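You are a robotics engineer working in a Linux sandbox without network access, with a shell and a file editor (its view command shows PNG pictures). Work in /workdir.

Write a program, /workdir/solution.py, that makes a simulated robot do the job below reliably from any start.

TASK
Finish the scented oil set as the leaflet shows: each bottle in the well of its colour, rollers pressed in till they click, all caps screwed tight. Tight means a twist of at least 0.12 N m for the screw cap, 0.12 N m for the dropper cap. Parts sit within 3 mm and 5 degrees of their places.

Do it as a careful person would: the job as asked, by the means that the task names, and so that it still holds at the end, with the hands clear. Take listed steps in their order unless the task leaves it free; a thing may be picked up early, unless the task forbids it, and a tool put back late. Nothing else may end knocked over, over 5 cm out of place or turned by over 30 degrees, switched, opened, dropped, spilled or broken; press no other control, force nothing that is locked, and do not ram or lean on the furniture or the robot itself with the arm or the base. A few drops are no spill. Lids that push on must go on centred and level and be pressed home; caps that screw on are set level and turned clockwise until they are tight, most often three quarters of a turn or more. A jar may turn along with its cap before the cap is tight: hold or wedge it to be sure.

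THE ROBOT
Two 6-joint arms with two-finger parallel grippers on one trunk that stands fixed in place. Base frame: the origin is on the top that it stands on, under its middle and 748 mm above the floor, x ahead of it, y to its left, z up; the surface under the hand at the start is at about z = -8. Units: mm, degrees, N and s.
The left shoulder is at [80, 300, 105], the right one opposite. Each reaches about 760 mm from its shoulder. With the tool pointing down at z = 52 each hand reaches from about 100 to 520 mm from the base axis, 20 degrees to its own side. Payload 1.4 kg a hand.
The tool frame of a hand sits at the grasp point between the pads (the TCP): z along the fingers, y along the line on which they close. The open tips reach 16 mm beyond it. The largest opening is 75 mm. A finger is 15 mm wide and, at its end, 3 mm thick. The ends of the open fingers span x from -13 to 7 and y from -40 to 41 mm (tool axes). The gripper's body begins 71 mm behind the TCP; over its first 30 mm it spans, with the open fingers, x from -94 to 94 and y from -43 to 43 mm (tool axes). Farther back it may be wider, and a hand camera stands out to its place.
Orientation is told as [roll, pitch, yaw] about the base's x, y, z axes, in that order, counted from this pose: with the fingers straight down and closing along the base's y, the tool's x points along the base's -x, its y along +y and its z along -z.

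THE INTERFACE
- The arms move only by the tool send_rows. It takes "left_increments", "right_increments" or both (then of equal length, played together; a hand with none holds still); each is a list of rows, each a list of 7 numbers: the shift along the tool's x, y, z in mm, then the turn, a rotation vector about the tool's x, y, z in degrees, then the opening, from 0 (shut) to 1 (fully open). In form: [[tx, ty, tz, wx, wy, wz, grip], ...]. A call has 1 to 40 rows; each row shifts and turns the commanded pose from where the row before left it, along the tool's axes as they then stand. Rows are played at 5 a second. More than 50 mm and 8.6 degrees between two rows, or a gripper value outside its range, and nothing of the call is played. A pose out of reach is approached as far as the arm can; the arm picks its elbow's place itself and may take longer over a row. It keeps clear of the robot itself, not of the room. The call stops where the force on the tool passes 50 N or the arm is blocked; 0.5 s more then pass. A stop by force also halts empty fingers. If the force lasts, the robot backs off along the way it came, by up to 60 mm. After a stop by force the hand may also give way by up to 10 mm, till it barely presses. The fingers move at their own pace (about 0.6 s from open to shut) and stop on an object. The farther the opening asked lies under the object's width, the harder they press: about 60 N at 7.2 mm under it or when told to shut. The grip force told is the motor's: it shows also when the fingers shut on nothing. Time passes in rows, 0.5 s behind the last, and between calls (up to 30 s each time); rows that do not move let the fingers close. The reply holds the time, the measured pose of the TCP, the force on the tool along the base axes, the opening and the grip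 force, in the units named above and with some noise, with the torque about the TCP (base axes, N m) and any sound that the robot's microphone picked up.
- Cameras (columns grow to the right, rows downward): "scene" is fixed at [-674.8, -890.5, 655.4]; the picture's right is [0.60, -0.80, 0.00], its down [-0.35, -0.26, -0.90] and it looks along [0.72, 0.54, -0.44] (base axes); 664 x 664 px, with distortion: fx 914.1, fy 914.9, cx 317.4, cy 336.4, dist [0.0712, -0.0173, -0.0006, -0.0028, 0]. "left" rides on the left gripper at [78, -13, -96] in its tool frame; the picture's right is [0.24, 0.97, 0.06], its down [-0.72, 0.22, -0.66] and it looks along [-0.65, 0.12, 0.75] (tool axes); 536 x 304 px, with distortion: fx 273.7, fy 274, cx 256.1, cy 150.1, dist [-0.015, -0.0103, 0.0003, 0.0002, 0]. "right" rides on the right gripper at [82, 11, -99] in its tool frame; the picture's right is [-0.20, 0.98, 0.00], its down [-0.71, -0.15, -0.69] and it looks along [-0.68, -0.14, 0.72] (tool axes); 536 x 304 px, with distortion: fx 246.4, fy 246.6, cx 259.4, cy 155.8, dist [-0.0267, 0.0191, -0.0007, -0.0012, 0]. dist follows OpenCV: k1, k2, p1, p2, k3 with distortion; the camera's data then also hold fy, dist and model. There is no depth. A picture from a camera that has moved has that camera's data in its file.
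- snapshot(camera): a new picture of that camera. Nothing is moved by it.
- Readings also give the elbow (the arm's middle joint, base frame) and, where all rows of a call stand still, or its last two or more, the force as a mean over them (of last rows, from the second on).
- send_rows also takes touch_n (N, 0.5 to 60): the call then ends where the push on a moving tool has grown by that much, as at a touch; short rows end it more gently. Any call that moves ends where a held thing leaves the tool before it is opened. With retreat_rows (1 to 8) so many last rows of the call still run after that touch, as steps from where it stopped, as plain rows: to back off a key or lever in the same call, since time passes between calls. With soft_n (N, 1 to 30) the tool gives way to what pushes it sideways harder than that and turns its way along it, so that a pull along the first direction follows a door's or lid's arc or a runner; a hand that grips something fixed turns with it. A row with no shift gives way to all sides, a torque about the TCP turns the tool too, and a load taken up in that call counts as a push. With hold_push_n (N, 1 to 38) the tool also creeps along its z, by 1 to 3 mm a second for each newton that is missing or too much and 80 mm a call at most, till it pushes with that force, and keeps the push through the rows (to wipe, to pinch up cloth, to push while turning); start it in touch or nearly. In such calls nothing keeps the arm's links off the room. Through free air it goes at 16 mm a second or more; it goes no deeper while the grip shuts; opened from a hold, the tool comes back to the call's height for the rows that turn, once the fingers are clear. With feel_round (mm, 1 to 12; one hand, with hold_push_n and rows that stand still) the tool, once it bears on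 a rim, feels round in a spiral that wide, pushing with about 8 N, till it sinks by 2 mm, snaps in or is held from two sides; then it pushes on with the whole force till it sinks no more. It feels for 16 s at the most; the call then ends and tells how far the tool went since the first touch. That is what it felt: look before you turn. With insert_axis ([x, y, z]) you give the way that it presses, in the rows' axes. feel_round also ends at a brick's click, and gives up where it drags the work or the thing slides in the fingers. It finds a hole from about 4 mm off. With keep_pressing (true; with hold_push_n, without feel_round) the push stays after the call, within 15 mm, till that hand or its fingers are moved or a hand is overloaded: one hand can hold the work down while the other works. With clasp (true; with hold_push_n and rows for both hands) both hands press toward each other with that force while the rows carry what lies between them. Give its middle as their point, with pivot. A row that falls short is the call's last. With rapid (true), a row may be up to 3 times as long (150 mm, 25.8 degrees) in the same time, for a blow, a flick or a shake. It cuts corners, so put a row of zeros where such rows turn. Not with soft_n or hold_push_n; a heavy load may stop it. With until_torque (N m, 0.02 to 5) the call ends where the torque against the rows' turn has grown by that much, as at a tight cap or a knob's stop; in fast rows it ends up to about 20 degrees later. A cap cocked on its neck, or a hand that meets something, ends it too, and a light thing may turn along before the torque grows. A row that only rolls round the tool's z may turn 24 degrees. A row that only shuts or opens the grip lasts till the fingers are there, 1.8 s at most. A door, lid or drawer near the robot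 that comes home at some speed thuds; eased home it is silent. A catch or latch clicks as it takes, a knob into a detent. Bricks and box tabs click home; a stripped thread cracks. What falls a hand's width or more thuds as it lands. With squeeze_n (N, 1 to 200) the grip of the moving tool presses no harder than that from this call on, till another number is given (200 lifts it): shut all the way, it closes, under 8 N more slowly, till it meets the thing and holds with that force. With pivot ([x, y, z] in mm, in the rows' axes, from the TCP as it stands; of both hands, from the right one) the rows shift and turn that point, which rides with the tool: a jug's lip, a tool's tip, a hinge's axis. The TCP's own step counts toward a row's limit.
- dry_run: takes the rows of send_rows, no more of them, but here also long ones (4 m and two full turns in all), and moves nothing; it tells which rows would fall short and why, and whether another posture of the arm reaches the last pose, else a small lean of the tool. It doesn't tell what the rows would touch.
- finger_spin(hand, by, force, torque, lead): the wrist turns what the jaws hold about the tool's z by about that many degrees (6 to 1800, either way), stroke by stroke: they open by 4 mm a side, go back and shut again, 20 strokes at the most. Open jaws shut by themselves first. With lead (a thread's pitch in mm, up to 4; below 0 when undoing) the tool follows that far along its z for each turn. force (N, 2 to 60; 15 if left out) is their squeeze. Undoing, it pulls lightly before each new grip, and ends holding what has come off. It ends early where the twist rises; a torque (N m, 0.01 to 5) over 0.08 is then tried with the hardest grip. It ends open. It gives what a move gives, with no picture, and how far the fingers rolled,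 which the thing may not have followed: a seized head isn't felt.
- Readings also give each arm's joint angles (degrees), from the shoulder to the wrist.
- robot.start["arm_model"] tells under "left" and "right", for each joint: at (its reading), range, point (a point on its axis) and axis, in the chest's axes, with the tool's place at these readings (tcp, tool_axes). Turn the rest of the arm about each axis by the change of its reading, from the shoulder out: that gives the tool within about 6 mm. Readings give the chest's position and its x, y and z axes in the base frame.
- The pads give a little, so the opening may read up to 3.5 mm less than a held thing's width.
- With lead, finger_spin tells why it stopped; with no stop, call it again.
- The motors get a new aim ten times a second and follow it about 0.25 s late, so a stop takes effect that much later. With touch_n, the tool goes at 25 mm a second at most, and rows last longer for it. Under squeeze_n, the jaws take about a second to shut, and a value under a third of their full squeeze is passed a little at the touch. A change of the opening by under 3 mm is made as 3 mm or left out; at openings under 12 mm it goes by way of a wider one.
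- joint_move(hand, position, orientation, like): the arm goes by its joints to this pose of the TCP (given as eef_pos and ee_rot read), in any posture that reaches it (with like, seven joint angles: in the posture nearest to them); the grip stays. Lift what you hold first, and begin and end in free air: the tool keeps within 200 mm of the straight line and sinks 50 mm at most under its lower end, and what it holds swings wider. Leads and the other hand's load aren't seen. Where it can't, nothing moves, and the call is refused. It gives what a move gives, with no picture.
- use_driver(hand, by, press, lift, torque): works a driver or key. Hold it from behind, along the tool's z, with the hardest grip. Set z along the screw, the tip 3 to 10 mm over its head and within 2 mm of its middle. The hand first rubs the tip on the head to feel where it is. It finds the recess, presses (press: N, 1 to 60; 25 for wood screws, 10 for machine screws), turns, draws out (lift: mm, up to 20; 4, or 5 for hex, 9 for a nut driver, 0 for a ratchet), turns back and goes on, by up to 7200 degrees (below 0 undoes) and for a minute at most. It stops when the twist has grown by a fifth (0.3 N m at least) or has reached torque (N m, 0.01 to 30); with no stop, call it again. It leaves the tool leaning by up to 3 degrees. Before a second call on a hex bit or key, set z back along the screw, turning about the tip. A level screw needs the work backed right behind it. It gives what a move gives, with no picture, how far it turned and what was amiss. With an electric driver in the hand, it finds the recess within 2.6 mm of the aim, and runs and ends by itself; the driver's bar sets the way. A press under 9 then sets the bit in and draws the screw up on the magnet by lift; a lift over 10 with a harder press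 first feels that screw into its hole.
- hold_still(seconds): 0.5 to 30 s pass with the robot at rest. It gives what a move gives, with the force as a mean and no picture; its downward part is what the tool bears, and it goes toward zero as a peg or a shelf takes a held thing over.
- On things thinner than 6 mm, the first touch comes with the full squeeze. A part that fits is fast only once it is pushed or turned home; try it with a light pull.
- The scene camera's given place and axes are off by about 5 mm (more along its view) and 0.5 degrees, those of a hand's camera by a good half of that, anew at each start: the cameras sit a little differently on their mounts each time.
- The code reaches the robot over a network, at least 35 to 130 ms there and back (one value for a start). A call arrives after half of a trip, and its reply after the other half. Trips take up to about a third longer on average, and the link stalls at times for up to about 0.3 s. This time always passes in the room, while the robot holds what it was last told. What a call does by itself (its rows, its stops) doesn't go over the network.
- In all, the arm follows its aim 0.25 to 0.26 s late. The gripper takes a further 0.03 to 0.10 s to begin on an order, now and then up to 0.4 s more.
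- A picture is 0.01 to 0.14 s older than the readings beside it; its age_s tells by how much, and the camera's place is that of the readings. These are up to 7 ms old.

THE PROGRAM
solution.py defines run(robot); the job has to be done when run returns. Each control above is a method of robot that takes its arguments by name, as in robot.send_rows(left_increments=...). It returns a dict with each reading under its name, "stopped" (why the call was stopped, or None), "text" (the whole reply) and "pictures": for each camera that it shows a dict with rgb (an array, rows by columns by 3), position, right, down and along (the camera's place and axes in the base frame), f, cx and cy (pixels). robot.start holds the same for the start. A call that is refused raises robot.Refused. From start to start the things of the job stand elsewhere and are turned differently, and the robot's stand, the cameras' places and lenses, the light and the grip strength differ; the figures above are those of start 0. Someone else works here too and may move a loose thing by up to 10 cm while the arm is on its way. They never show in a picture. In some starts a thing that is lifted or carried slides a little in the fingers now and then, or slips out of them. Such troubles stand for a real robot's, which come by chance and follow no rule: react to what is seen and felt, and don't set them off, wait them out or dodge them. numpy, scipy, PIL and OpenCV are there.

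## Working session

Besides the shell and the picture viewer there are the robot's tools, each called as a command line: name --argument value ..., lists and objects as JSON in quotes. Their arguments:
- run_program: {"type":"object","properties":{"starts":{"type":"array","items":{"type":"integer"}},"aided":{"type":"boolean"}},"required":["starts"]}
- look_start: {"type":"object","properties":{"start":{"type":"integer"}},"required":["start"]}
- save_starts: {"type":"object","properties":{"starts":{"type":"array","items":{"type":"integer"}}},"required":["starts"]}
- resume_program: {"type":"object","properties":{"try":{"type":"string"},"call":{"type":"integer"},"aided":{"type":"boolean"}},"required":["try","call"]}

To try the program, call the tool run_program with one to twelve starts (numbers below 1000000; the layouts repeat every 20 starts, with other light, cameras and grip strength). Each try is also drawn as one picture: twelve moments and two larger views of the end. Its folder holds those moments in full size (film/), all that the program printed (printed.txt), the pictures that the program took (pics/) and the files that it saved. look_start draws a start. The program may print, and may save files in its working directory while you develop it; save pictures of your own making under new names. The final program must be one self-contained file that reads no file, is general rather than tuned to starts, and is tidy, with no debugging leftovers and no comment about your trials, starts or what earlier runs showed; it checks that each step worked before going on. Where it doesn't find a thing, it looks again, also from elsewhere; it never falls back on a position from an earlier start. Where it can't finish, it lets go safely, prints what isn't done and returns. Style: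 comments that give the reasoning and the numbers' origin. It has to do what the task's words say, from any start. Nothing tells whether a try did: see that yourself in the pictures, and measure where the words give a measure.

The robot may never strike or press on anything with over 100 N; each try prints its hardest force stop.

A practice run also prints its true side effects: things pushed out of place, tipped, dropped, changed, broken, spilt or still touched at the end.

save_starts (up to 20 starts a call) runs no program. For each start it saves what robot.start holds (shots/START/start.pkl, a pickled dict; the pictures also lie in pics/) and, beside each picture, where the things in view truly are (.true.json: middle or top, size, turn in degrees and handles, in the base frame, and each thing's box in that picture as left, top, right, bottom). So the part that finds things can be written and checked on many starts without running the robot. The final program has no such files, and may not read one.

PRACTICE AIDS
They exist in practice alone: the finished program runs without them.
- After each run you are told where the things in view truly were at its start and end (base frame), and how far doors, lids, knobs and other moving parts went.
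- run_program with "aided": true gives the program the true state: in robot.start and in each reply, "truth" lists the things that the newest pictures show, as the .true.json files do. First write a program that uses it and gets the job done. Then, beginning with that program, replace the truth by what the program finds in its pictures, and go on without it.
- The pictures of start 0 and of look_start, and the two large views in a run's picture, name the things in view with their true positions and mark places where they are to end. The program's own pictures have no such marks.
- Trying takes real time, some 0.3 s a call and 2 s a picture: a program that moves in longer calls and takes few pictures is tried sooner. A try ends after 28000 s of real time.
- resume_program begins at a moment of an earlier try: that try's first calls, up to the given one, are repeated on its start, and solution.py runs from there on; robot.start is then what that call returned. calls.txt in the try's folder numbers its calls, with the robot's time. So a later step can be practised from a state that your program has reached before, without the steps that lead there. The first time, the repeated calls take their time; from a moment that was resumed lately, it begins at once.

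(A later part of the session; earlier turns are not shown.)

run_program --starts '[520,521,522,523,524,525,526,527,528,529]' --aided false

```text
start 520: the program ran to its end; ended at 2173 s after 1343 calls; force stops 0; side effects: none; picture: runs/053_start520/film.png
truly, at the start (base frame, mm): lavender oil bottle middle [445.0, -69.0, 25.0], turned -160.0 degrees; rose oil bottle middle [180.0, -6.0, 25.0], turned -168.0 degrees; mint oil bottle middle [222.0, 9.0, 25.0], turned -88.0 degrees; marigold oil bottle middle [388.0, 117.0, 27.0], turned -35.0 degrees; roller insert middle [193.0, -249.0, -1.0], turned 6.0 degrees; screw cap middle [122.0, -544.0, 3.0], turned 76.0 degrees; roller insert middle [416.0, -208.0, -1.0], turned -83.0 degrees; screw cap middle [310.0, -224.0, 3.0], turned -91.0 degrees; roller insert middle [221.0, -379.0, -1.0], turned -42.0 degrees; screw cap middle [203.0, -532.0, 3.0], turned -143.0 degrees; dropper cap middle [335.0, -338.0, 4.0], turned -168.0 degrees; leaflet middle [561.0, -281.0, 133.0], turned -109.0 degrees; camomile jar middle [712.0, 309.0, 67.0], turned -70.0 degrees; mint jar middle [559.0, -597.0, 67.0], turned -170.0 degrees; lavender jar middle [423.0, -712.0, 62.0], turned -133.0 degrees
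truly, at the end (base frame, mm): lavender oil bottle middle [298.0, -24.0, 31.0], turned -106.0 degrees; rose oil bottle middle [283.0, -81.0, 31.0], turned 164.0 degrees; mint oil bottle middle [269.0, -137.0, 31.0], turned -105.0 degrees; marigold oil bottle middle [254.0, -194.0, 33.0], turned -106.0 degrees; screw cap middle [298.0, -24.0, 67.0], turned -74.0 degrees; screw cap middle [283.0, -81.0, 67.0], turned -98.0 degrees; screw cap middle [269.0, -137.0, 67.0], turned -135.0 degrees; dropper cap middle [254.0, -194.0, 55.0], turned -128.0 degrees; lavender jar middle [423.0, -712.0, 62.0], turned -133.0 degrees; leaflet middle [561.0, -281.0, 133.0], turned -109.0 degrees; mint jar middle [559.0, -597.0, 67.0], turned -170.0 degrees
The set is finished.

start 521: the program ran to its end; ended at 2456 s after 1428 calls; force stops 0; side effects: none; picture: runs/053_start521/film.png
truly, at the start (base frame, mm): lavender oil bottle middle [395.0, 20.0, 26.0], turned -30.0 degrees; mint oil bottle middle [203.0, 186.0, 26.0], turned 46.0 degrees; marigold oil bottle middle [219.0, 346.0, 28.0], turned 151.0 degrees; roller insert middle [298.0, -158.0, -1.0], turned 56.0 degrees; screw cap middle [25.0, -172.0, 3.0], turned -101.0 degrees; roller insert middle [153.0, 35.0, -1.0], turned 47.0 degrees; screw cap middle [270.0, -230.0, 3.0], turned -120.0 degrees; roller insert middle [396.0, -288.0, -1.0], turned -51.0 degrees; screw cap middle [403.0, -79.0, 3.0], turned 57.0 degrees; dropper cap middle [204.0, -115.0, 4.0], turned -150.0 degrees; mint jar middle [650.0, -415.0, 62.0], turned -107.0 degrees; leaflet middle [581.0, -50.0, 133.0], turned -98.0 degrees; camomile jar middle [681.0, 474.0, 62.0], turned -30.0 degrees
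truly, at the end (base frame, mm): lavender oil bottle middle [319.0, 106.0, 32.0], turned -5.0 degrees; rose oil bottle middle [316.0, 44.0, 32.0], turned -5.0 degrees; mint oil bottle middle [313.0, -17.0, 32.0], turned 85.0 degrees; marigold oil bottle middle [311.0, -78.0, 34.0], turned 85.0 degrees; screw cap middle [316.0, 44.0, 71.0], turned -69.0 degrees; screw cap middle [319.0, 106.0, 71.0], turned -3.0 degrees; screw cap middle [313.0, -17.0, 71.0], turned -53.0 degrees; dropper cap middle [311.0, -78.0, 57.0], turned -83.0 degrees
Setback: no free way for the right arm
The set is finished.

start 522: the program ran to its end; ended at 2667 s after 1611 calls; force stops 0; side effects: none; picture: runs/053_start522/film.png
truly, at the start (base frame, mm): lavender oil bottle middle [334.0, 563.0, 26.0], turned -44.0 degrees; rose oil bottle middle [277.0, 344.0, 26.0], turned 138.0 degrees; mint oil bottle middle [286.0, 281.0, 26.0], turned -166.0 degrees; marigold oil bottle middle [415.0, 230.0, 28.0], turned -53.0 degrees; roller insert middle [121.0, -115.0, -1.0], turned -95.0 degrees; screw cap middle [283.0, 207.0, 3.0], turned 170.0 degrees; roller insert middle [456.0, 177.0, -1.0], turned 8.0 degrees; screw cap middle [138.0, 27.0, 3.0], turned -146.0 degrees; roller insert middle [214.0, 231.0, -1.0], turned 175.0 degrees; screw cap middle [432.0, -232.0, 3.0], turned -9.0 degrees; dropper cap middle [425.0, -69.0, 6.0], turned 25.0 degrees; lavender jar middle [594.0, -385.0, 58.0], turned -111.0 degrees; mint jar middle [665.0, -238.0, 65.0], turned -88.0 degrees; leaflet middle [687.0, 166.0, 136.0], turned -98.0 degrees
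truly, at the end (base frame, mm): lavender oil bottle middle [366.0, 293.0, 32.0], turned -9.0 degrees; rose oil bottle middle [360.0, 234.0, 32.0], turned 171.0 degrees; mint oil bottle middle [354.0, 174.0, 32.0], turned 171.0 degrees; marigold oil bottle middle [348.0, 115.0, 34.0], turned -7.0 degrees; screw cap middle [360.0, 234.0, 69.0], turned -10.0 degrees; screw cap middle [354.0, 174.0, 69.0], turned 55.0 degrees; screw cap middle [366.0, 293.0, 69.0], turned 8.0 degrees; dropper cap middle [348.0, 115.0, 56.0], turned -60.0 degrees; lavender jar middle [594.0, -385.0, 58.0], turned -111.0 degrees
Setback: the roller doesn't go in
The set is finished.

start 523: the program ran to its end; ended at 2186 s after 1294 calls; force stops 0; side effects: none; picture: runs/053_start523/film.png
truly, at the start (base frame, mm): lavender oil bottle middle [404.0, 75.0, 30.0], turned -34.0 degrees; rose oil bottle middle [507.0, 371.0, 30.0], turned -45.0 degrees; mint oil bottle middle [284.0, 151.0, 30.0], turned -83.0 degrees; marigold oil bottle middle [195.0, 109.0, 32.0], turned -91.0 degrees; roller insert middle [431.0, -180.0, 4.0], turned 157.0 degrees; screw cap middle [422.0, -70.0, 8.0], turned -55.0 degrees; roller insert middle [513.0, 9.0, 4.0], turned 23.0 degrees; screw cap middle [233.0, -187.0, 8.0], turned -13.0 degrees; roller insert middle [252.0, 108.0, 4.0], turned -117.0 degrees; screw cap middle [231.0, 46.0, 8.0], turned 73.0 degrees; dropper cap middle [337.0, -124.0, 9.0], turned 139.0 degrees; mint jar middle [686.0, -288.0, 68.0], turned -154.0 degrees; lavender jar middle [642.0, -456.0, 60.0], turned -39.0 degrees; leaflet middle [649.0, 26.0, 128.0], turned -89.0 degrees; camomile jar middle [668.0, 591.0, 68.0], turned -59.0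 degrees
truly, at the end (base frame, mm): lavender oil bottle middle [345.0, 212.0, 36.0], turned -5.0 degrees; rose oil bottle middle [342.0, 154.0, 36.0], turned -5.0 degrees; mint oil bottle middle [340.0, 95.0, 36.0], turned -95.0 degrees; marigold oil bottle middle [337.0, 37.0, 38.0], turned -94.0 degrees; screw cap middle [345.0, 212.0, 72.0], turned 83.0 degrees; screw cap middle [340.0, 95.0, 72.0], turned 84.0 degrees; screw cap middle [342.0, 154.0, 72.0], turned 9.0 degrees; dropper cap middle [337.0, 37.0, 59.0], turned 60.0 degrees; lavender jar middle [642.0, -456.0, 60.0], turned -39.0 degrees
The set is finished.

start 524: the program ran to its end; ended at 2665 s after 1557 calls; force stops 0; side effects: none; picture: runs/053_start524/film.png
truly, at the start (base frame, mm): lavender oil bottle middle [437.0, 23.0, 31.0], turned 21.0 degrees; rose oil bottle middle [342.0, 124.0, 31.0], turned 13.0 degrees; mint oil bottle middle [158.0, -18.0, 31.0], turned -41.0 degrees; marigold oil bottle middle [252.0, 286.0, 33.0], turned -78.0 degrees; roller insert middle [239.0, -41.0, 4.0], turned 31.0 degrees; screw cap middle [401.0, -280.0, 8.0], turned 154.0 degrees; screw cap middle [344.0, -206.0, 8.0], turned -59.0 degrees; roller insert middle [424.0, -212.0, 4.0], turned -165.0 degrees; screw cap middle [433.0, -144.0, 8.0], turned 144.0 degrees; dropper cap middle [401.0, -470.0, 9.0], turned -157.0 degrees; leaflet middle [598.0, -114.0, 119.0], turned -103.0 degrees; mint jar middle [630.0, -487.0, 72.0], turned -48.0 degrees; camomile jar middle [693.0, 372.0, 72.0], turned -21.0 degrees; lavender jar middle [574.0, -637.0, 63.0], turned -45.0 degrees
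truly, at the end (base frame, mm): lavender oil bottle middle [302.0, 35.0, 37.0], turned 85.0 degrees; rose oil bottle middle [300.0, -26.0, 37.0], turned 85.0 degrees; marigold oil bottle middle [295.0, -148.0, 39.0], turned -4.0 degrees; screw cap middle [300.0, -26.0, 75.0], turned -95.0 degrees; screw cap middle [302.0, 35.0, 75.0], turned -111.0 degrees; screw cap middle [298.0, -87.0, 75.0], turned -65.0 degrees; dropper cap middle [295.0, -148.0, 62.0], turned -50.0 degrees; lavender jar middle [574.0, -637.0, 63.0], turned -45.0 degrees; mint jar middle [630.0, -487.0, 72.0], turned -48.0 degrees
Setback: out of the right arm's reach
Setback: the right hand has met something
The set is finished.

start 525: the program ran to its end; ended at 2395 s after 1454 calls; force stops 0; side effects: none; picture: runs/053_start525/film.png
truly, at the start (base frame, mm): lavender oil bottle middle [82.0, 125.0, 29.0], turned 166.0 degrees; rose oil bottle middle [167.0, 189.0, 29.0], turned -163.0 degrees; mint oil bottle middle [166.0, 32.0, 29.0], turned -67.0 degrees; marigold oil bottle middle [299.0, 151.0, 31.0], turned 115.0 degrees; roller insert middle [147.0, -155.0, 2.0], turned 68.0 degrees; screw cap middle [148.0, -206.0, 6.0], turned 143.0 degrees; roller insert middle [92.0, -447.0, 2.0], turned -30.0 degrees; screw cap middle [204.0, -377.0, 6.0], turned -100.0 degrees; roller insert middle [138.0, -87.0, 2.0], turned -105.0 degrees; screw cap middle [372.0, -311.0, 6.0], turned -54.0 degrees; dropper cap middle [328.0, -72.0, 7.0], turned 7.0 degrees; camomile jar middle [568.0, 393.0, 71.0], turned -110.0 degrees; leaflet middle [554.0, -126.0, 127.0], turned -99.0 degrees; mint jar middle [606.0, -473.0, 71.0], turned -70.0 degrees; lavender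 jar middle [544.0, -624.0, 60.0], turned -46.0 degrees
truly, at the end (base frame, mm): lavender oil bottle middle [239.0, 8.0, 35.0], turned 176.0 degrees; rose oil bottle middle [238.0, -53.0, 35.0], turned -4.0 degrees; mint oil bottle middle [236.0, -115.0, 35.0], turned -94.0 degrees; marigold oil bottle middle [235.0, -176.0, 37.0], turned 87.0 degrees; screw cap middle [238.0, -53.0, 73.0], turned 171.0 degrees; screw cap middle [239.0, 8.0, 73.0], turned -162.0 degrees; screw cap middle [236.0, -115.0, 73.0], turned 102.0 degrees; dropper cap middle [235.0, -176.0, 60.0], turned -157.0 degrees; camomile jar middle [568.0, 393.0, 71.0], turned -110.0 degrees; lavender jar middle [544.0, -624.0, 60.0], turned -46.0 degrees; mint jar middle [606.0, -473.0, 71.0], turned -70.0 degrees
Setback: the right arm was stopped: right hand out of reach, approached as far as the arm can
The set is finished.

start 526: the program ran to its end; ended at 2925 s after 1762 calls; force stops 0; side effects: none; picture: runs/053_start526/film.png
truly, at the start (base frame, mm): lavender oil bottle middle [232.0, 99.0, 27.0], turned 80.0 degrees; rose oil bottle middle [109.0, -16.0, 27.0], turned 26.0 degrees; mint oil bottle middle [101.0, 120.0, 27.0], turned -153.0 degrees; marigold oil bottle middle [356.0, -22.0, 29.0], turned -154.0 degrees; roller insert middle [282.0, -108.0, 10.0], turned 52.0 degrees; screw cap middle [186.0, -135.0, 5.0], turned 110.0 degrees; roller insert middle [230.0, -399.0, 0.0], turned -70.0 degrees; screw cap middle [229.0, -317.0, 5.0], turned -154.0 degrees; screw cap middle [333.0, -136.0, 4.0], turned -34.0 degrees; dropper cap middle [220.0, -185.0, 6.0], turned -99.0 degrees; leaflet middle [547.0, -174.0, 133.0], turned -89.0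 degrees; camomile jar middle [656.0, 333.0, 70.0], turned -38.0 degrees; mint jar middle [618.0, -542.0, 70.0], turned -126.0 degrees
truly, at the end (base frame, mm): lavender oil bottle middle [292.0, -43.0, 33.0], turned 82.0 degrees; rose oil bottle middle [287.0, -104.0, 33.0], turned 82.0 degrees; mint oil bottle middle [282.0, -165.0, 33.0], turned 172.0 degrees; marigold oil bottle middle [276.0, -225.0, 35.0], turned 173.0 degrees; screw cap middle [292.0, -43.0, 71.0], turned 25.0 degrees; screw cap middle [287.0, -104.0, 71.0], turned -19.0 degrees; screw cap middle [282.0, -165.0, 71.0], turned -74.0 degrees; dropper cap middle [276.0, -225.0, 58.0], turned -94.0 degrees; leaflet middle [547.0, -174.0, 133.0], turned -89.0 degrees; mint jar middle [618.0, -542.0, 70.0], turned -126.0 degrees
Setback: out of the right arm's reach
Setback: the roller isn't where it was
Setback: the dropper doesn't go in
The set is finished.

start 527: the program ran to its end; ended at 2548 s after 1544 calls; force stops 0; side effects: none; picture: runs/053_start527/film.png
truly, at the start (base frame, mm): lavender oil bottle middle [201.0, 226.0, 24.0], turned 56.0 degrees; rose oil bottle middle [234.0, 368.0, 24.0], turned 57.0 degrees; mint oil bottle middle [372.0, 203.0, 24.0], turned -36.0 degrees; roller insert middle [353.0, 89.0, -1.0], turned -78.0 degrees; screw cap middle [153.0, 161.0, 2.0], turned 155.0 degrees; roller insert middle [226.0, -253.0, -1.0], turned 71.0 degrees; screw cap middle [258.0, -5.0, 2.0], turned -134.0 degrees; roller insert middle [428.0, 65.0, -1.0], turned -92.0 degrees; screw cap middle [471.0, -238.0, 2.0], turned 98.0 degrees; dropper cap middle [132.0, 90.0, 3.0], turned -158.0 degrees; leaflet middle [623.0, 119.0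, 131.0], turned -78.0 degrees; lavender jar middle [673.0, -317.0, 53.0], turned -35.0 degrees; mint jar middle [754.0, -205.0, 68.0], turned -59.0 degrees; camomile jar middle [550.0, 680.0, 68.0], turned -52.0 degrees
truly, at the end (base frame, mm): mint oil bottle middle [297.0, 130.0, 29.0], turned 8.0 degrees; marigold oil bottle middle [306.0, 74.0, 31.0], turned -81.0 degrees; screw cap middle [297.0, 130.0, 64.0], turned -28.0 degrees; screw cap middle [287.0, 186.0, 64.0], turned 39.0 degrees; dropper cap middle [306.0, 74.0, 52.0], turned -26.0 degrees; camomile jar middle [550.0, 680.0, 68.0], turned -52.0 degrees
Setback: the roller doesn't go in
The set is finished.

start 528: the program ran to its end; ended at 2162 s after 1335 calls; force stops 0; side effects: none; picture: runs/053_start528/film.png
truly, at the start (base frame, mm): lavender oil bottle middle [345.0, 114.0, 31.0], turned 124.0 degrees; mint oil bottle middle [219.0, -15.0, 31.0], turned -128.0 degrees; marigold oil bottle middle [340.0, 265.0, 33.0], turned 150.0 degrees; roller insert middle [354.0, 182.0, 6.0], turned -43.0 degrees; screw cap middle [518.0, -331.0, 10.0], turned 15.0 degrees; roller insert middle [388.0, -46.0, 6.0], turned -54.0 degrees; screw cap middle [430.0, -168.0, 10.0], turned -44.0 degrees; roller insert middle [401.0, -83.0, 6.0], turned -62.0 degrees; screw cap middle [479.0, -286.0, 10.0], turned 71.0 degrees; dropper cap middle [233.0, -318.0, 11.0], turned 120.0 degrees; leaflet middle [582.0, 49.0, 140.0], turned -80.0 degrees; camomile jar middle [525.0, 570.0, 73.0], turned -6.0 degrees; mint jar middle [716.0, -278.0, 73.0], turned -98.0 degrees; lavender jar middle [711.0, -460.0, 69.0], turned -13.0 degrees
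truly, at the end (base frame, mm): rose oil bottle middle [284.0, 42.0, 37.0], turned 100.0 degrees; mint oil bottle middle [296.0, -13.0, 37.0], turned -170.0 degrees; marigold oil bottle middle [308.0, -68.0, 39.0], turned 101.0 degrees; screw cap middle [296.0, -13.0, 72.0], turned -171.0 degrees; screw cap middle [272.0, 97.0, 72.0], turned -105.0 degrees; screw cap middle [284.0, 42.0, 72.0], turned -79.0 degrees; dropper cap middle [308.0, -68.0, 60.0], turned -125.0 degrees
The set is finished.

start 529: the program ran to its end; ended at 7077 s after 3488 calls; force stops 0; side effects: none; picture: runs/053_start529/film.png
truly, at the start (base frame, mm): lavender oil bottle middle [489.0, 178.0, 35.0], turned -43.0 degrees; rose oil bottle middle [351.0, 298.0, 35.0], turned -166.0 degrees; mint oil bottle middle [474.0, 133.0, 35.0], turned 86.0 degrees; marigold oil bottle middle [621.0, 331.0, 38.0], turned -131.0 degrees; roller insert middle [358.0, -88.0, 8.0], turned -31.0 degrees; screw cap middle [397.0, 3.0, 12.0], turned -20.0 degrees; roller insert middle [182.0, 20.0, 8.0], turned -58.0 degrees; screw cap middle [255.0, 101.0, 12.0], turned -123.0 degrees; roller insert middle [400.0, 82.0, 8.0], turned -58.0 degrees; screw cap middle [124.0, -75.0, 12.0], turned -4.0 degrees; dropper cap middle [387.0, -293.0, 13.0], turned -128.0 degrees; mint jar middle [604.0, -403.0, 76.0], turned -153.0 degrees; lavender jar middle [620.0, -561.0, 67.0], turned -138.0 degrees; leaflet middle [655.0, -22.0, 141.0], turned -95.0 degrees
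truly, at the end (base frame, mm): lavender oil bottle middle [370.0, 152.0, 42.0], turned -12.0 degrees; rose oil bottle middle [359.0, 90.0, 42.0], turned 167.0 degrees; mint oil bottle middle [348.0, 27.0, 42.0], turned 77.0 degrees; marigold oil bottle middle [216.0, 23.0, 16.0], turned 118.0 degrees; screw cap middle [348.0, 27.0, 81.0], turned 123.0 degrees; screw cap middle [370.0, 152.0, 81.0], turned -79.0 degrees; screw cap middle [359.0, 90.0, 81.0], turned 32.0 degrees; dropper cap middle [191.0, 10.0, 16.0], turned -62.0 degrees; mint jar middle [604.0, -403.0, 76.0], turned -153.0 degrees; lavender jar middle [620.0, -561.0, 67.0], turned -138.0 degrees
Setback: the dropper doesn't go in
Setback: no dropper was found
Setback: no dropper was found
Setback: no dropper was found
Setback: no dropper was found
Setback: no dropper was found
Setback: no dropper was found
Setback: no dropper was found
Setback: no dropper was found
Setback: no dropper was found
Setback: no dropper was found
Setback: no dropper was found
Setback: too many tries
Not done: dropper (marigold)
```

```bash
cd /workdir && cmp solution.py tmp/solution_053.py && cat tmp/sheet.py && ls runs/053_start529 && ls runs/053_start529/pics | wc -l && head -3 runs/053_start529/calls.txt | cut -c1-200 && grep -v -E "snapshot|joint_move" runs/053_start529/calls.txt | awk '{print $2,$3,$4}' | sort | uniq -c | sort -rn | head -5
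```

```text
import glob,numpy as np,re,cv2,sys
num=lambda f:int(re.findall(r'\d+',f.split('/')[-1])[0])
a,b=map(int,sys.argv[2:4]);sc=float((sys.argv+['.5'])[4]);ims=[];c=int(3/sc)
for f in sorted(glob.glob(f'/workdir/runs/{sys.argv[1]}/pics/*t.png'),key=num):
    if a<=num(f)<=b:
        im=cv2.resize(cv2.imread(f),None,fx=sc,fy=sc,interpolation=cv2.INTER_AREA);cv2.putText(im,f.split('/')[-1][:-4],(4,14),0,.45,(0,255,255));ims.append(im)
ims=ims[:42];ims+=[0*ims[0]]*(-len(ims)%c)
cv2.imwrite('/workdir/tmp/a.png',np.vstack([np.hstack(ims[i:i+c]) for i in range(0,len(ims),c)]))
calls.txt
film
film.png
pics
printed.txt
solution.py
2522
1 1.2 s joint_move
2 2.4 s joint_move
3 3.2 s send_rows
      1 997.9 s send_rows
      1 996.6 s send_rows
      1 995.7 s send_rows
      1 994.9 s send_rows
      1 994.0 s send_rows
```

```bash
cd /workdir && cat src/i_skill.py src/j_fasten.py
```

```text
# ----------------------------------------------------------------------------------------
# Taking things and putting them down.
# ----------------------------------------------------------------------------------------
CARRY_SQUEEZE = 25  # N
# How well the pose of a thing is known between the pads, and on a bottle.
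IN_HAND, ON_BOTTLE = [1.2, 0.25, 1.2, 0.7, 1.5, 0.7], [0.6, 0.6, 2, 0, 0, 0]
# Where a thing goes: a pose in its host's axes, and the height over it at which the two meet.
Seat = collections.namedtuple("Seat", "host offset entry")


class Lost(Setback):
    """A thing isn't where it was: it has been moved, or it has slipped from the fingers."""

    def __init__(self, thing):
        super().__init__(f"the {thing.kind} isn't where it was")
        self.thing = thing


def seat_pose(world, seat):
    return world.pose(seat.host) @ seat.offset


def table_seat(world, rack, pose):
    return Seat(rack, inv(world.pose(rack)) @ pose, 0)


def still_there(world, view, thing):
    """Check on a loose thing, which may have rolled or been nudged a little."""
    world.put(thing, world.pose(thing), thing.spread)
    score = track(world, view, thing)
    if score and score > SEEN and swap_ends(world, [view], thing):
        raise Setback("the cap lies the other way round")
    if score is None or score > SEEN:
        return True
    poses = variants(thing.kind, world.sized(world.pose(thing)), np.arange(-20, 21, 5))
    found = best_pose([view], thing.kind, poses, world.bodies([thing]), 10, 1.0)
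    log("  again", found.score, (found.pose - poses[4])[:3, 3])  # DEV
    if found.score > FOUND:
        world.put(thing, rigid(found.pose), thing.spread)
    return found.score > SEEN


def approach(rig, thing, hold, loose=False):
    """Bring the open fingers down round a thing, with a look at it at every stage."""
    world, hand = rig.world, hold.hand

    def tool(height):
        return shift(z=height) @ world.pose(thing) @ hold.spin @ inv(hold.grip.held)

    top = apply(world.sized(world.pose(thing)), thing.shape.bounds.corners)[:, 2].max()
    clear = top - apply(tool(0), TIP_MIDDLE)[2] + 9
    rig.park(OTHER[hand])
    rig.go(hand, rig.nearest_posture(hand, tool(clear + 25)))
    rig.arms[hand].grip(hold.grip.opening)
    rig.arms[hand].at_work = True
    for height in (clear, 0):
        view = observe(rig, hand)
        if not loose:
            track(world, view, thing)
        elif not still_there(world, view, thing):
            raise Lost(thing)
        if not height:
            rig.settle(hand, tool(clear), (1.5, 1.5, 3, 2, 2, 2), TIP_MIDDLE)
        rig.slide(hand, tool(height + 1.5), 5)
    track(world, observe(rig, hand), thing)
    rig.settle(hand, tool(0), (0.9, 0.9, 0.8, 2, 2, 2), TIP_MIDDLE)
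    if norm(rig.miss(hand, tool(0), TIP_MIDDLE)[:3]) > 3.5:  # a finger has landed on something
        raise Lost(thing)


def check_held(rig, thing, hold):
    """The pads give a little. A grip that isn't firm may have caught any part of the thing."""
    least, most = (hold.grip.width - 5, hold.grip.width + 2) if hold.grip.firm else (3, hold.grip.opening - 1)
    if not least < rig.arms[hold.hand].width < most:
        raise Lost(thing)


def close_on(rig, thing, hold, squeeze):
    rig.arms[hold.hand].grip(0, squeeze_n=squeeze)
    check_held(rig, thing, hold)


def pick_up(rig, thing, hold):
    world, hand = rig.world, hold.hand
    approach(rig, thing, hold, loose=True)
    close_on(rig, thing, hold, CARRY_SQUEEZE)
    log("gripped", rig.arms[hand].width, hold.grip.width)  # DEV
    # The pads centre and square the thing. In their own plane it stays as it was.
    pads = shift(*TIP_MIDDLE)
    off = as_six(inv(world.tool(hand) @ pads) @ world.pose(thing) @ hold.spin @ inv(hold.grip.held) @ pads)
    held = pads @ nudge(off * [1, 0, 1, 0, 1, 0]) @ inv(pads) @ hold.grip.held
    world.put(thing, held, IN_HAND, hand)
    rig.lift(hand, RISE + 20)


def feel_down(rig, hand, tool):
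    """Lower the empty hand toward a pose till it bears. Returns how high over the pose it stays."""
    target = height = -rig.miss(hand, tool, TIP_MIDDLE)[2]
    rig.settle(hand, shift(z=height) @ tool, (1.5, 1.5, 3, 3, 3, 3), TIP_MIDDLE, 3)
    while 0.5 < height < target + 4.5 and target > -3:
        target -= 1.2
        rig.steer(hand, shift(z=target) @ tool, (0.35, 0.35, 0.6, 1.5, 1.5, 1.5), TIP_MIDDLE,
                  contact=rig.arms[hand].lead_for(3 * Z, TIP_MIDDLE))
        height = -rig.miss(hand, tool, TIP_MIDDLE)[2]
    log("  feel", height, rig.miss(hand, tool, TIP_MIDDLE)[:3] @ tool[:3, :2], rig.arms[hand].width, rig.arms[hand].force)  # DEV
    return height


def dig_out(rig, thing, well, half):
    """Take a thing out of a well, where it lies too near the walls for the fingers to go round it.
    They go in as far as they can and pinch what they reach. That draws the thing to the middle,
    so that they get deeper the next time."""
    world, deepest = rig.world, well.entry - 6

    def opening(depth):
        return 2 * (half - TIP_THICKNESS - 0.18 * depth)  # the fingers thicken by 0.18 mm a mm

    choices = []
    for hand, mouth in itertools.product(SIDE, well.offset @ shift(z=well.entry) @ QUARTERS):
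        x, y, _ = apply(inv(world.pose(well.host) @ mouth), world.middle(thing))
        tips = np.clip(x, TIP_HALF + 1.5 - half, half - TIP_HALF - deepest)  # room for their slanted edges
        grip = Grip(shift(*TIP_MIDDLE) @ DOWN @ shift(-tips, 0, -3), opening(0), opening(5), 0, False)
        q = world.joints(hand, shift(z=[5, RISE]) @ world.pose(well.host) @ mouth @ inv(grip.held))
        room = np.min(joint_room(q) + [0, 8])  # higher up, the tool may lean
        if room > 2 and rig.clearance(hand, q, grip.opening, [thing]).min() > 4:
            choices.append(Hold(min(room, 16) / 8 - abs(x - tips) - abs(y) / 4 + rig.whim(), hand, grip, mouth))
            log("  dig choice", hand, x, y, tips, choices[-1].merit)  # DEV
    if not choices:
        raise NoWay(f"no grip on the {thing.kind} in the well")
    hold = max(choices, key=lambda hold: hold.merit)
    approach(rig, well.host, hold)
    hand, arm = hold.hand, rig.arms[hold.hand]
    bottom = shift(z=-3 - deepest) @ world.pose(well.host) @ hold.spin @ inv(hold.grip.held)
    wide_pinches = 0  # the first may be over the thing's middle, where it slips off
    for count in range(9):
        depth = deepest - feel_down(rig, hand, bottom)
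        arm.grip(0, squeeze_n=10)
        log("dig", depth, arm.width, rig.look(hand) and "")  # DEV
        wide_pinches += depth > 7 and arm.width > 1.8 * world.scale * ROLLER_RADIUS
        if wide_pinches > 1 or depth > deepest - 2 and arm.width > 5:
            break
        arm.grip(opening(min(max(depth, 3 * count) + 5, deepest)))  # ever narrower, should they land on the rim
    close_on(rig, thing, hold, CARRY_SQUEEZE)
    held = inv(world.tool(hand)) @ world.pose(thing)
    world.put(thing, shift(y=-apply(held, MIDDLE[thing.kind] * Z)[1]) @ held, IN_HAND, hand)
    rig.lift(hand, RISE + 20)
    return Carry(0, hold, None, thing, None, None)


def watch(rig, hand, point, slants, sides=()):
    """Bring the other camera to where it sees a point at this hand, best along the line on which
    the jaws close: it then shows just what the hand's own camera can't tell. `sides` are the
    places from which it has looked before."""
    world, other = rig.world, OTHER[hand]
    q, eyes = rig.viewpoints(other, point, [180, 200, 230, 280, 340, 420, 520], slants)
    bodies = world.bodies([thing for thing in world.known()
                           if thing.carrier or norm((world.middle(thing) - point)[:2]) < 12])
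    spots = point + circle(7, 0, 6)
    shown = np.mean([~hidden(spot, eyes, bodies + world.gripper(hand), 0) for spot in spots], 0)
    sight = np.abs(unit(eyes - point) @ world.tool(hand)[:3, 1])
    unlike = np.min([angle_between(eyes - point, side - point) for side in sides] + [30 + 0 * shown], 0)
    merits = 8 * shown + 5 * sight + unlike / 12 - norm(eyes - point) / 40 - norm(q - rig.arms[other].q) / 200
    return rig.go_to_best(other, q, merits)


def find_in_hand(world, views, thing, most_swing, sure):
    """Search for a held thing, which may have slid and swung between the pads. Where it fits
    much better elsewhere, start afresh on it there. Returns how well it fits."""
    tool, others = world.tool(thing.carrier), world.bodies([thing])
    pads, pose = tool @ shift(z=10), world.sized(world.pose(thing))
    stayed, slid = (match(views, thing.shape, pads @ turn("y", np.arange(-swing, swing + 1, 3)) @ inv(pads) @ pose,
                          others, reach, 0.75, tool[:3, [0, 2]].T) for swing, reach in ((3, 1.5), (most_swing, 12)))
    log("  inhand", stayed.score, slid.score, as_six(inv(pads) @ rigid(slid.pose) @ inv(rigid(pose)) @ pads)[[0, 2, 4]])  # DEV
    # A roller's steps look alike: where it has slid by one of them, the old place fits almost as well.
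    by_a_step = thing.kind == "roller" and norm((slid.pose - pose)[:3, 3]) > 5
    if slid.score > max(1.2 * stayed.score, sure) or by_a_step and slid.score > max(1.04 * stayed.score, FOUND):
        world.put(thing, inv(tool) @ rigid(slid.pose), IN_HAND, thing.carrier)
    return slid.score


def inspect(rig, thing):
    """Show a held part to the other camera, over bare table, to see how it sits between the pads.
    Returns whether that is clear enough to put it in."""
    world, hand, views, places = rig.world, thing.carrier, [], []
    x, y, lean, roll = grid(np.arange(180, 381, 40), SIDE[hand] * np.arange(-140, 101, 40), [45, 55], [90, -90])
    tools = shift(x, y, 125)
    tools = tools @ turn("z", heading(tools[:, :3, 3] - shoulder(hand))) @ turn("y", -lean) @ turn("z", roll) @ DOWN
    behind = tools[:, :3, 3] - np.array([80, 125])[:, None, None] * tools[:, :3, 1] / tools[:, 2:3, 1]
    q = world.joints(hand, tools)
    merits = (room_at(behind, world.bodies([thing]), 70).min(0) / 25 + lean / 15 - np.hypot(x - 240, y) / 80
              - norm(q - rig.arms[hand].q) / 150)
    rig.park(OTHER[hand])
    if not rig.go_to_best(hand, q, np.where(joint_room(q) > 3, merits, -np.inf)):
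        return True
    point = apply(world.tool(hand), (TIP_Z + 10) * Z)
    while len(views) < 3 and watch(rig, hand, point, [10, 25, 40, 55], [view.eye for view in views]):
        views.append(rig.look(OTHER[hand]))
        world.fit_fingers(views[-1], hand)
        places.append(inv(world.tool(hand)) @ views[-1].pose)
    for view, place in zip(views, places):  # as each stood to the fingers
        view.pose, view.hands = world.tool(hand) @ place, world.gripper(hand)
    world.put(thing, expected := world.own_pose(thing), IN_HAND, hand)
    score = find_in_hand(world, views + [own := rig.look(hand)], thing, 42, SEEN)
    swung = angle_between(expected[:3, 2], world.own_pose(thing)[:3, 2])
    swap_ends(world, views + [own], thing)
    singly = [track(world, view, thing) or 0 for view in [own] + views[::-1]
              if view is own or world.fit_fingers(view, hand)]
    rig.catch_up()
    rig.park(OTHER[hand])
    return score > FOUND or swung < 20 and max(singly) > PLAIN


def line_up(rig, thing, hold, seat, cameras):
    """Hold a thing just over its seat, as the cameras see the two."""
    world, hand = rig.world, hold.hand
    for round_ in range(3):
        views, scores = [observe(rig, camera) for camera in cameras], []
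        for view in views:
            world.enter(view)
            if seat.host.kind != "rack":
                scores.append(track(world, view, seat.host))
            if view.hand != hand:
                world.fit_fingers(view, hand)
        if max((score for score in scores if score is not None), default=1) < SEEN / 2:
            raise Lost(seat.host)
        # From afar, a roller is too faint to tell from what is behind it.
        views = [view for view in views if thing.kind != "roller" or norm(view.eye - world.middle(thing)) < 300]
        if not round_:
            find_in_hand(world, views, thing, 15 if thing.kind == "roller" else 24, FOUND)
        for view in views:
            world.enter(view)
            track(world, view, thing)
        tool = shift(z=seat.entry + 4) @ seat_pose(world, seat) @ hold.spin @ inv(world.own_pose(thing))
        if rig.clearance(hand, rig.nearest_posture(hand, tool)[None], without=[thing], table=-4) < 0:
            raise Setback(f"the {thing.kind} has slid in the fingers")
        if rig.settle(hand, tool, (1.5, 1.5, 2, 1.5, 1.5, 1.2), foot_of(world, thing)):
            break
        cameras = cameras[:1]


def foot_of(world, thing):
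    """A held thing's lower end, in the tool's axes."""
    return apply(world.own_pose(thing), world.scale * thing.shape.bounds.corners[:, 2].min() * Z)


def height_over(world, thing, seat):
    return world.pose(thing)[2, 3] - seat_pose(world, seat)[2, 3]


def lower(rig, thing, hold, seat):
    """Lower a held thing till it bears. Just over the opening it goes on only when it is centred.
    Returns its height over the seat. A roller with an easy fit may snap home already now."""
    world, hand, foot = rig.world, hold.hand, foot_of(rig.world, thing)
    seated = seat_pose(world, seat) @ hold.spin @ inv(world.own_pose(thing))
    target, leeway = height_over(world, thing, seat), 0.4 if seat.entry else np.inf
    if target < seat.entry - 1:
        seated = shift(*-rig.miss(hand, seated, foot)[:2]) @ seated
    while target > -9 and (height := height_over(world, thing, seat)) < target + 4 and not rig.heard("snap"):
        off_centre = norm(rig.miss(hand, seated, foot)[:2])
        if height < seat.entry - 2.5:
            target -= 3
        elif height < seat.entry - 0.5 or off_centre < leeway + max(height - seat.entry - 2, 0):
            target -= 1.2
        else:
            leeway += 0.06
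        rig.steer(hand, shift(z=target) @ seated, (0.35, 0.35, 0.6, 0.8, 0.8, 0.8), foot,
                  contact=rig.arms[hand].lead_for(3 * Z, foot) * (height < seat.entry + 2))
        log("  lower", target, height_over(world, thing, seat), rig.miss(hand, seated, foot)[[0, 1, 3, 4, 5]], rig.arms[hand].sounds)  # DEV
    return 0 if rig.heard("snap") else height_over(world, thing, seat)


def tap_round(rig, thing, hold, seat):
    """A thing bears on the rim: tap it down at places ever farther out, each time with a little
    sideways rub, till it sinks. The fits leave less play than the cameras can resolve."""
    world, arm, foot = rig.world, rig.arms[hold.hand], foot_of(rig.world, thing)
    seated = seat_pose(world, seat) @ hold.spin @ inv(world.own_pose(thing))
    rim = min(height_over(world, thing, seat), seat.entry + 2)
    for count in range(22):
        around = turn("z", 137.5 * count)  # the golden angle spreads them evenly
        here, there = -rig.miss(arm.hand, seated, foot)[:3] * [1, 1, 0], apply(around, 0.45 * count ** 0.5 * X)
        rub = apply(around, 0.7 * Y)
        way = np.array([here + 2 * Z, there - rub + 2 * Z, there - rub + Z, there - rub,
                        there - Z, there + rub - 2 * Z, there - 4 * Z])
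        arm.follow(list(rig.nearest_posture(arm.hand, shift(*(way + rim * Z).T) @ seated)), contact=None, **SOFT)
        log("  tap", there[:2], height_over(world, thing, seat), -rig.miss(arm.hand, seated, foot)[:2])  # DEV
        if height_over(world, thing, seat) < rim - 1.7 or rig.heard("snap"):
            return True
    return False


def rock(rig, thing, hold, seat):
    """A thing that has entered may jam. Rock it round its foot, with a light push."""
    world, arm, foot = rig.world, rig.arms[hold.hand], foot_of(rig.world, thing)
    seated = seat_pose(world, seat) @ hold.spin @ inv(world.own_pose(thing))
    around = turn("z", 90 * np.arange(9))
    tilts = around @ turn("x", [1, 1.5, 2, 2.5, 3, 3.5, 3.5, 3.5, 0]) @ inv(around)
    tools = shift(*apply(world.tool(arm.hand), foot)) @ tilts @ shift(*-apply(seated, foot)) @ seated
    arm.follow(list(rig.nearest_posture(arm.hand, tools)), push=arm.lead_for(-4 * Z, foot), contact=None, **SOFT)
    log("  rock", height_over(world, thing, seat))  # DEV


def insert(rig, thing, hold, seat):
    """Bring a lined-up thing down into its seat. Returns whether it is in far enough to stay."""
    height = lower(rig, thing, hold, seat)
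    rim = max(height, seat.entry)
    if height > seat.entry - max(2.5, seat.entry / 4):
        if not tap_round(rig, thing, hold, seat):
            return False
        height = lower(rig, thing, hold, seat)
    for _ in range(3):
        if height > 2:
            rock(rig, thing, hold, seat)
            height = lower(rig, thing, hold, seat)
    return height < min(5.5, rim - 2.2) and (thing.kind in COLOURS or height > -5)  # else it went past the neck


def put_down(rig, thing, hold, seat):
    """Line a held thing up over its seat and lower it till it bears."""
    world, hand = rig.world, hold.hand
    above = shift(z=seat.entry) @ seat_pose(world, seat) @ hold.spin @ inv(world.own_pose(thing))
    rig.park(OTHER[hand])
    rig.go(hand, rig.nearest_posture(hand, shift(z=28) @ above))
    rig.slide(hand, shift(z=13) @ above, 5)
    point = apply(world.tool(hand), foot_of(world, thing)) - 5 * Z
    watched = seat.entry and watch(rig, hand, point, [40, 52, 64, 74])
    check_held(rig, thing, hold)
    line_up(rig, thing, hold, seat, [OTHER[hand], hand] if watched else [hand])
    if not seat.entry:
        lower(rig, thing, hold, seat)
    elif not insert(rig, thing, hold, seat):
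        raise Setback(f"the {thing.kind} doesn't go in")
    log("down", thing.kind, height_over(world, thing, seat))  # DEV


def relax(rig, hand):
    """Stop pressing, or the hand would spring away as it opens."""
    arm = rig.arms[hand]
    arm.send([arm.q + arm.droop], **SOFT)


def let_go(rig, hand):
    """Open as wide as there is room for, since a thing can cling to a pad, and go up."""
    world, arm, thing = rig.world, rig.arms[hand], rig.load(hand)
    relax(rig, hand)
    if thing:
        world.put(thing, world.pose(thing), ON_TABLE)
    widths = np.minimum(arm.width + np.arange(9, 46, 6), 75)
    gaps = np.array([rig.clearance(hand, arm.q[None], width)[0] for width in widths])
    arm.grip(widths[np.minimum.accumulate(gaps) >= min(gaps[0] - 0.5, 3)][-1])
    rig.lift(hand, RISE)
    arm.at_work = False




# ----------------------------------------------------------------------------------------
# Pressing and screwing, with a grip from straight above: the wrist is too soft for it aslant.
# ----------------------------------------------------------------------------------------
FULL_SQUEEZE = 200  # N; this lifts the limit
MOST_PUSH = 42  # N: push fits take up to 32, friction takes some, and the robot stops at 50
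TIGHT = 2 * 0.12  # N m: twice what is asked, as the reading scatters by 0.03
PITCH, THREAD = 2.1, 7.3  # mm that a cap sinks in one turn, and in all
SPIN_STEP = 6  # degrees a row


def stack_of(world, thing):
    """A bottle with all that is on it."""
    return [other for other in world.known() if other.kind not in ("rack", "holder")
            and norm((world.middle(other) - world.middle(thing))[:2]) < 10]


def upright_stroke(rig, thing):
    """The holds of the hand that can turn a thing farthest, clockwise as seen from above.
    Their merit is the room that the joints have left for pushing."""
    world, strokes = rig.world, []
    grip = side_grip(thing.kind, world.scale, 0, 11)
    spins = turn("z", -np.arange(0, 720, SPIN_STEP))
    tools = world.pose(thing) @ spins @ inv(grip.held)
    for hand, arm in rig.arms.items():
        upright, q = world.joints(hand, tools), rig.leaned(hand, tools)
        good = (joint_room(upright) > -4) & (joint_room(q) > 0.2) & (np.abs(q[:, 5]) < JOINT_HIGH[5] - 3)
        if good.any():
            good[good] = rig.clearance(hand, q[good], grip.opening, stack_of(world, thing)) > 6
        merits = np.minimum(joint_room(upright), joint_room(upright + arm.lead_for(-MOST_PUSH * Z, TIP_MIDDLE, q)))
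        for run in np.split(np.arange(len(good)), np.nonzero(~good)[0]):
            worth = np.sum(good[run] * np.minimum(joint_room(upright[run]) + 6, 12)) if len(run) else 0
            strokes.append((worth, [Hold(merits[k], hand, grip, spins[k]) for k in run if good[k]]))
    stroke = max(strokes, key=lambda stroke: stroke[0])[1]
    log("stroke", len(stroke), stroke and stroke[0].hand, np.round([hold.merit for hold in stroke[::6]]))  # DEV
    if len(stroke) < 5:
        raise NoWay(f"no grip from above on the {thing.kind}")
    return stroke


def press_in(rig, thing):
    """Push a roller ever harder, till it is heard to snap in."""
    world, hold = rig.world, max(upright_stroke(rig, thing), key=lambda hold: hold.merit)
    arm = rig.arms[hold.hand]
    approach(rig, thing, hold)
    close_on(rig, thing, hold, FULL_SQUEEZE)
    tool = world.tool(hold.hand)

    def push(force):
        tool[2, 3] = world.tool(hold.hand)[2, 3]
        q = rig.leaned(hold.hand, tool)
        arm.send([q + arm.droop + arm.lead_for(-force * Z, TIP_MIDDLE, q)])
        log("  press", force, rig.miss(hold.hand, tool, TIP_MIDDLE)[:2], tool[2, 3], arm.force, arm.sounds)  # DEV

    for force in np.linspace(3, MOST_PUSH, 14):
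        push(force)
        if rig.heard("snap"):
            break
    for share in (1, 0.6, 0.3, 0):  # the arm is bent, and has to straighten before it lets go
        push(share * force)
    let_go(rig, hold.hand)
    if not rig.heard("snap"):
        raise Setback("the roller didn't click")


def twist(rig, thing, hold, angles):
    """Take the hand through angles about a cap's axis, clockwise from a hold, with a light push.
    Returns the torque that is read against it."""
    world, arm = rig.world, rig.arms[hold.hand]
    tools = world.pose(thing) @ turn("z", -np.array(angles)) @ hold.spin @ inv(hold.grip.held)
    tools[:, 2, 3] = world.tool(hold.hand)[2, 3]
    path = rig.leaned(hold.hand, tools)
    arm.follow(list(path), push=arm.lead_for(-3 * Z, TIP_MIDDLE, path), contact=None)
    return arm.moment[2]


def is_tight(torques):
    """Two readings at the mark, or one well over it, as the next step may double the torque."""
    return np.mean(torques[-2:]) >= TIGHT or torques[-1] >= 1.25 * TIGHT


def screw_on(rig, thing, tight_height):
    """Turn a cap stroke by stroke, with a grip that slips before it can strip the thread. Once
    the torque rises, go on in small steps with the full grip. The square well holds the bottle."""
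    world, stroke = rig.world, upright_stroke(rig, thing)
    hold, span = stroke[0], SPIN_STEP * (len(stroke) - 1)
    arm, idle, torques, turned, snug_at = rig.arms[hold.hand], [0.07] * 3, [0, 0], 0, -np.inf
    approach(rig, thing, hold)
    while turned < 1.5 * 360 * THREAD / PITCH:
        angle = squeeze = 0
        while angle < span and not is_tight(torques):
            snug = turned + angle < snug_at + 12
            wanted = FULL_SQUEEZE if snug or turned > 360 * THREAD / PITCH else CARRY_SQUEEZE + 5
            if squeeze < wanted:
                close_on(rig, thing, hold, squeeze := wanted)
            angles = np.minimum(angle + (np.array([2]) if snug else SPIN_STEP * np.arange(1, 5)), span)
            reading, angle = twist(rig, thing, hold, angles), angles[-1]
            torques.append(reading - np.median(idle))  # what the free cap reads is the wrist's friction
            if torques[-1] > 0.07:
                snug_at = turned + angle
            else:
                idle.append(reading)
            if snug and len(torques) > 16 and np.percentile(torques[-16:], 20) > 0.65 * TIGHT:
                torques += [TIGHT] * 2  # the pads slip, but well over what is asked
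        log("  stroke", turned, angle, arm.width, np.median(idle), (100 * np.array(torques[-24:])).astype(int) if snug_at > turned else "", arm.sounds)  # DEV
        turned += angle
        pose = world.pose(thing)
        pose[2, 3] = max(pose[2, 3] - world.scale * PITCH * angle / 360, tight_height)
        world.put(thing, pose, ON_BOTTLE)
        if is_tight(torques):
            return let_go(rig, hold.hand)
        relax(rig, hold.hand)
        arm.grip(hold.grip.opening)
        tools = np.array([pose @ back.spin @ inv(hold.grip.held) for back in stroke[::-1]])
        arm.follow(list(rig.leaned(hold.hand, tools)))
        rig.settle(hold.hand, tools[-1], (1, 1, 1.5, 2.5, 2.5, 4), TIP_MIDDLE)
    raise Setback(f"the {thing.kind} doesn't get tight")
```

```bash
cd /workdir && python3 - <<'E'
import re,itertools
L=[l.split() for l in open('runs/053_start529/calls.txt')]
# long runs of send_rows
for k,g in itertools.groupby(L,key=lambda w:w[3]):
    g=list(g)
    if k=='send_rows' and len(g)>14: print(g[0][0],g[-1][0],len(g),g[0][1],end=' | ')
print()
print([' '.join(w) for w in L if len(w)>4 and w[3]!='snapshot'][:10])
E
```

```text
264 281 18 557.7 | 311 335 25 627.4 | 364 387 24 700.3 | 424 445 22 783.3 | 483 500 18 882.5 | 599 616 18 1074.7 | 720 737 18 1272.5 | 752 766 15 1318.1 | 797 816 20 1405.0 | 831 896 66 1449.3 | 933 948 16 1633.2 | 964 1025 62 1678.0 | 1130 1149 20 1946.3 | 1165 1229 65 1992.0 | 1303 1332 30 2242.8 | 
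[]
```

```bash
cd /workdir && python3 tmp/sheet.py 053_start529 1230 1385 .5; awk '$1>=1285 && $1<=1385 {printf "%s:%s ", $1, substr($4,1,2)}' runs/053_start529/calls.txt
```

```text
1285:se 1286:se 1287:sn 1288:se 1289:sn 1290:se 1291:sn 1292:sn 1293:se 1294:jo 1295:se 1296:se 1297:se 1298:sn 1299:sn 1300:se 1301:se 1302:sn 1303:se 1304:se 1305:se 1306:se 1307:se 1308:se 1309:se 1310:se 1311:se 1312:se 1313:se 1314:se 1315:se 1316:se 1317:se 1318:se 1319:se 1320:se 1321:se 1322:se 1323:se 1324:se 1325:se 1326:se 1327:se 1328:se 1329:se 1330:se 1331:se 1332:se 1333:jo 1334:se 1335:se 1336:se 1337:se 1338:sn 1339:se 1340:sn 1341:se 1342:sn 1343:sn 1344:se 1345:jo 1346:se 1347:se 1348:se 1349:sn 1350:se 1351:se 1352:se 1353:se 1354:se 1355:se 1356:se 1357:se 1358:sn 1359:se 1360:se 1361:sn 1362:se 1363:se 1364:se 1365:se 1366:se 1367:se 1368:se 1369:se 1370:se 1371:sn 1372:se 1373:sn 1374:se 1375:sn 1376:se 1377:sn 1378:se 1379:sn 1380:se 1381:sn 1382:se 1383:sn 1384:se 1385:sn 
```

View /workdir/tmp/a.png

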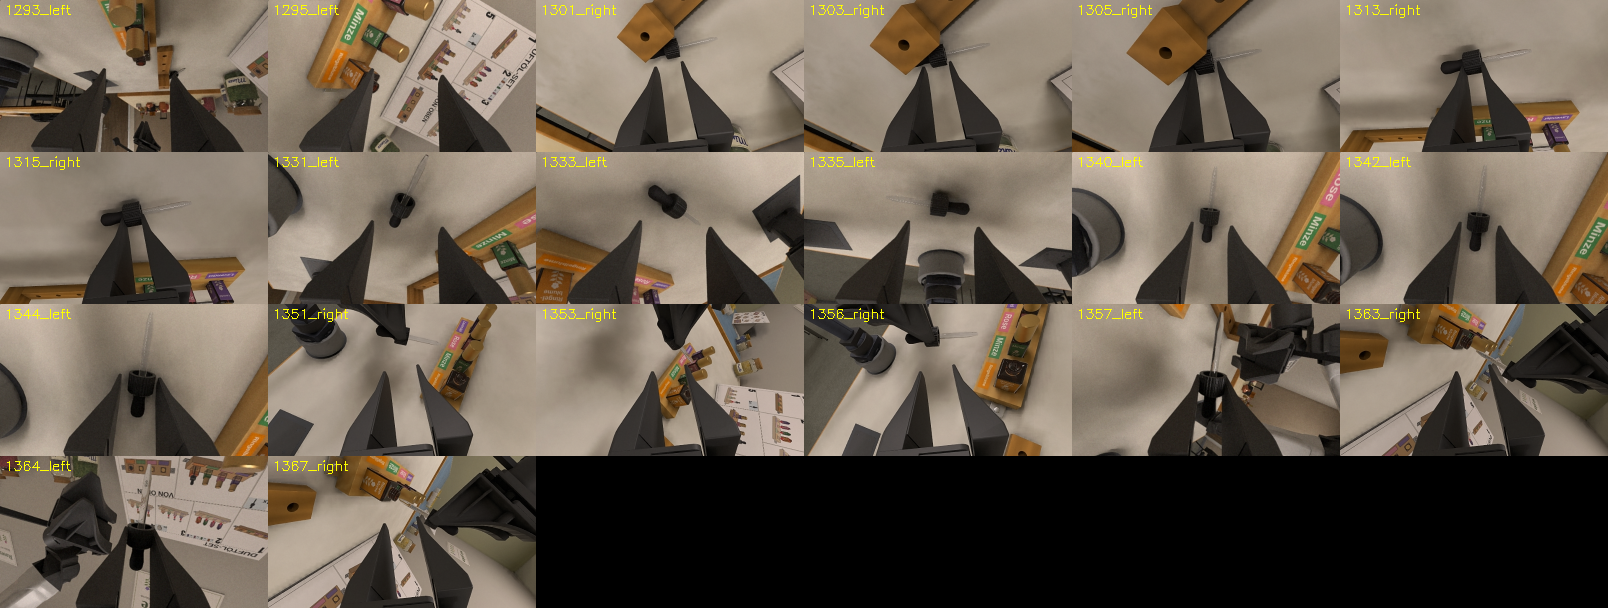

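```bash
cd /workdir && python3 tmp/sheet.py 053_start529 1363 1452 1
```

```text
(no output)
```

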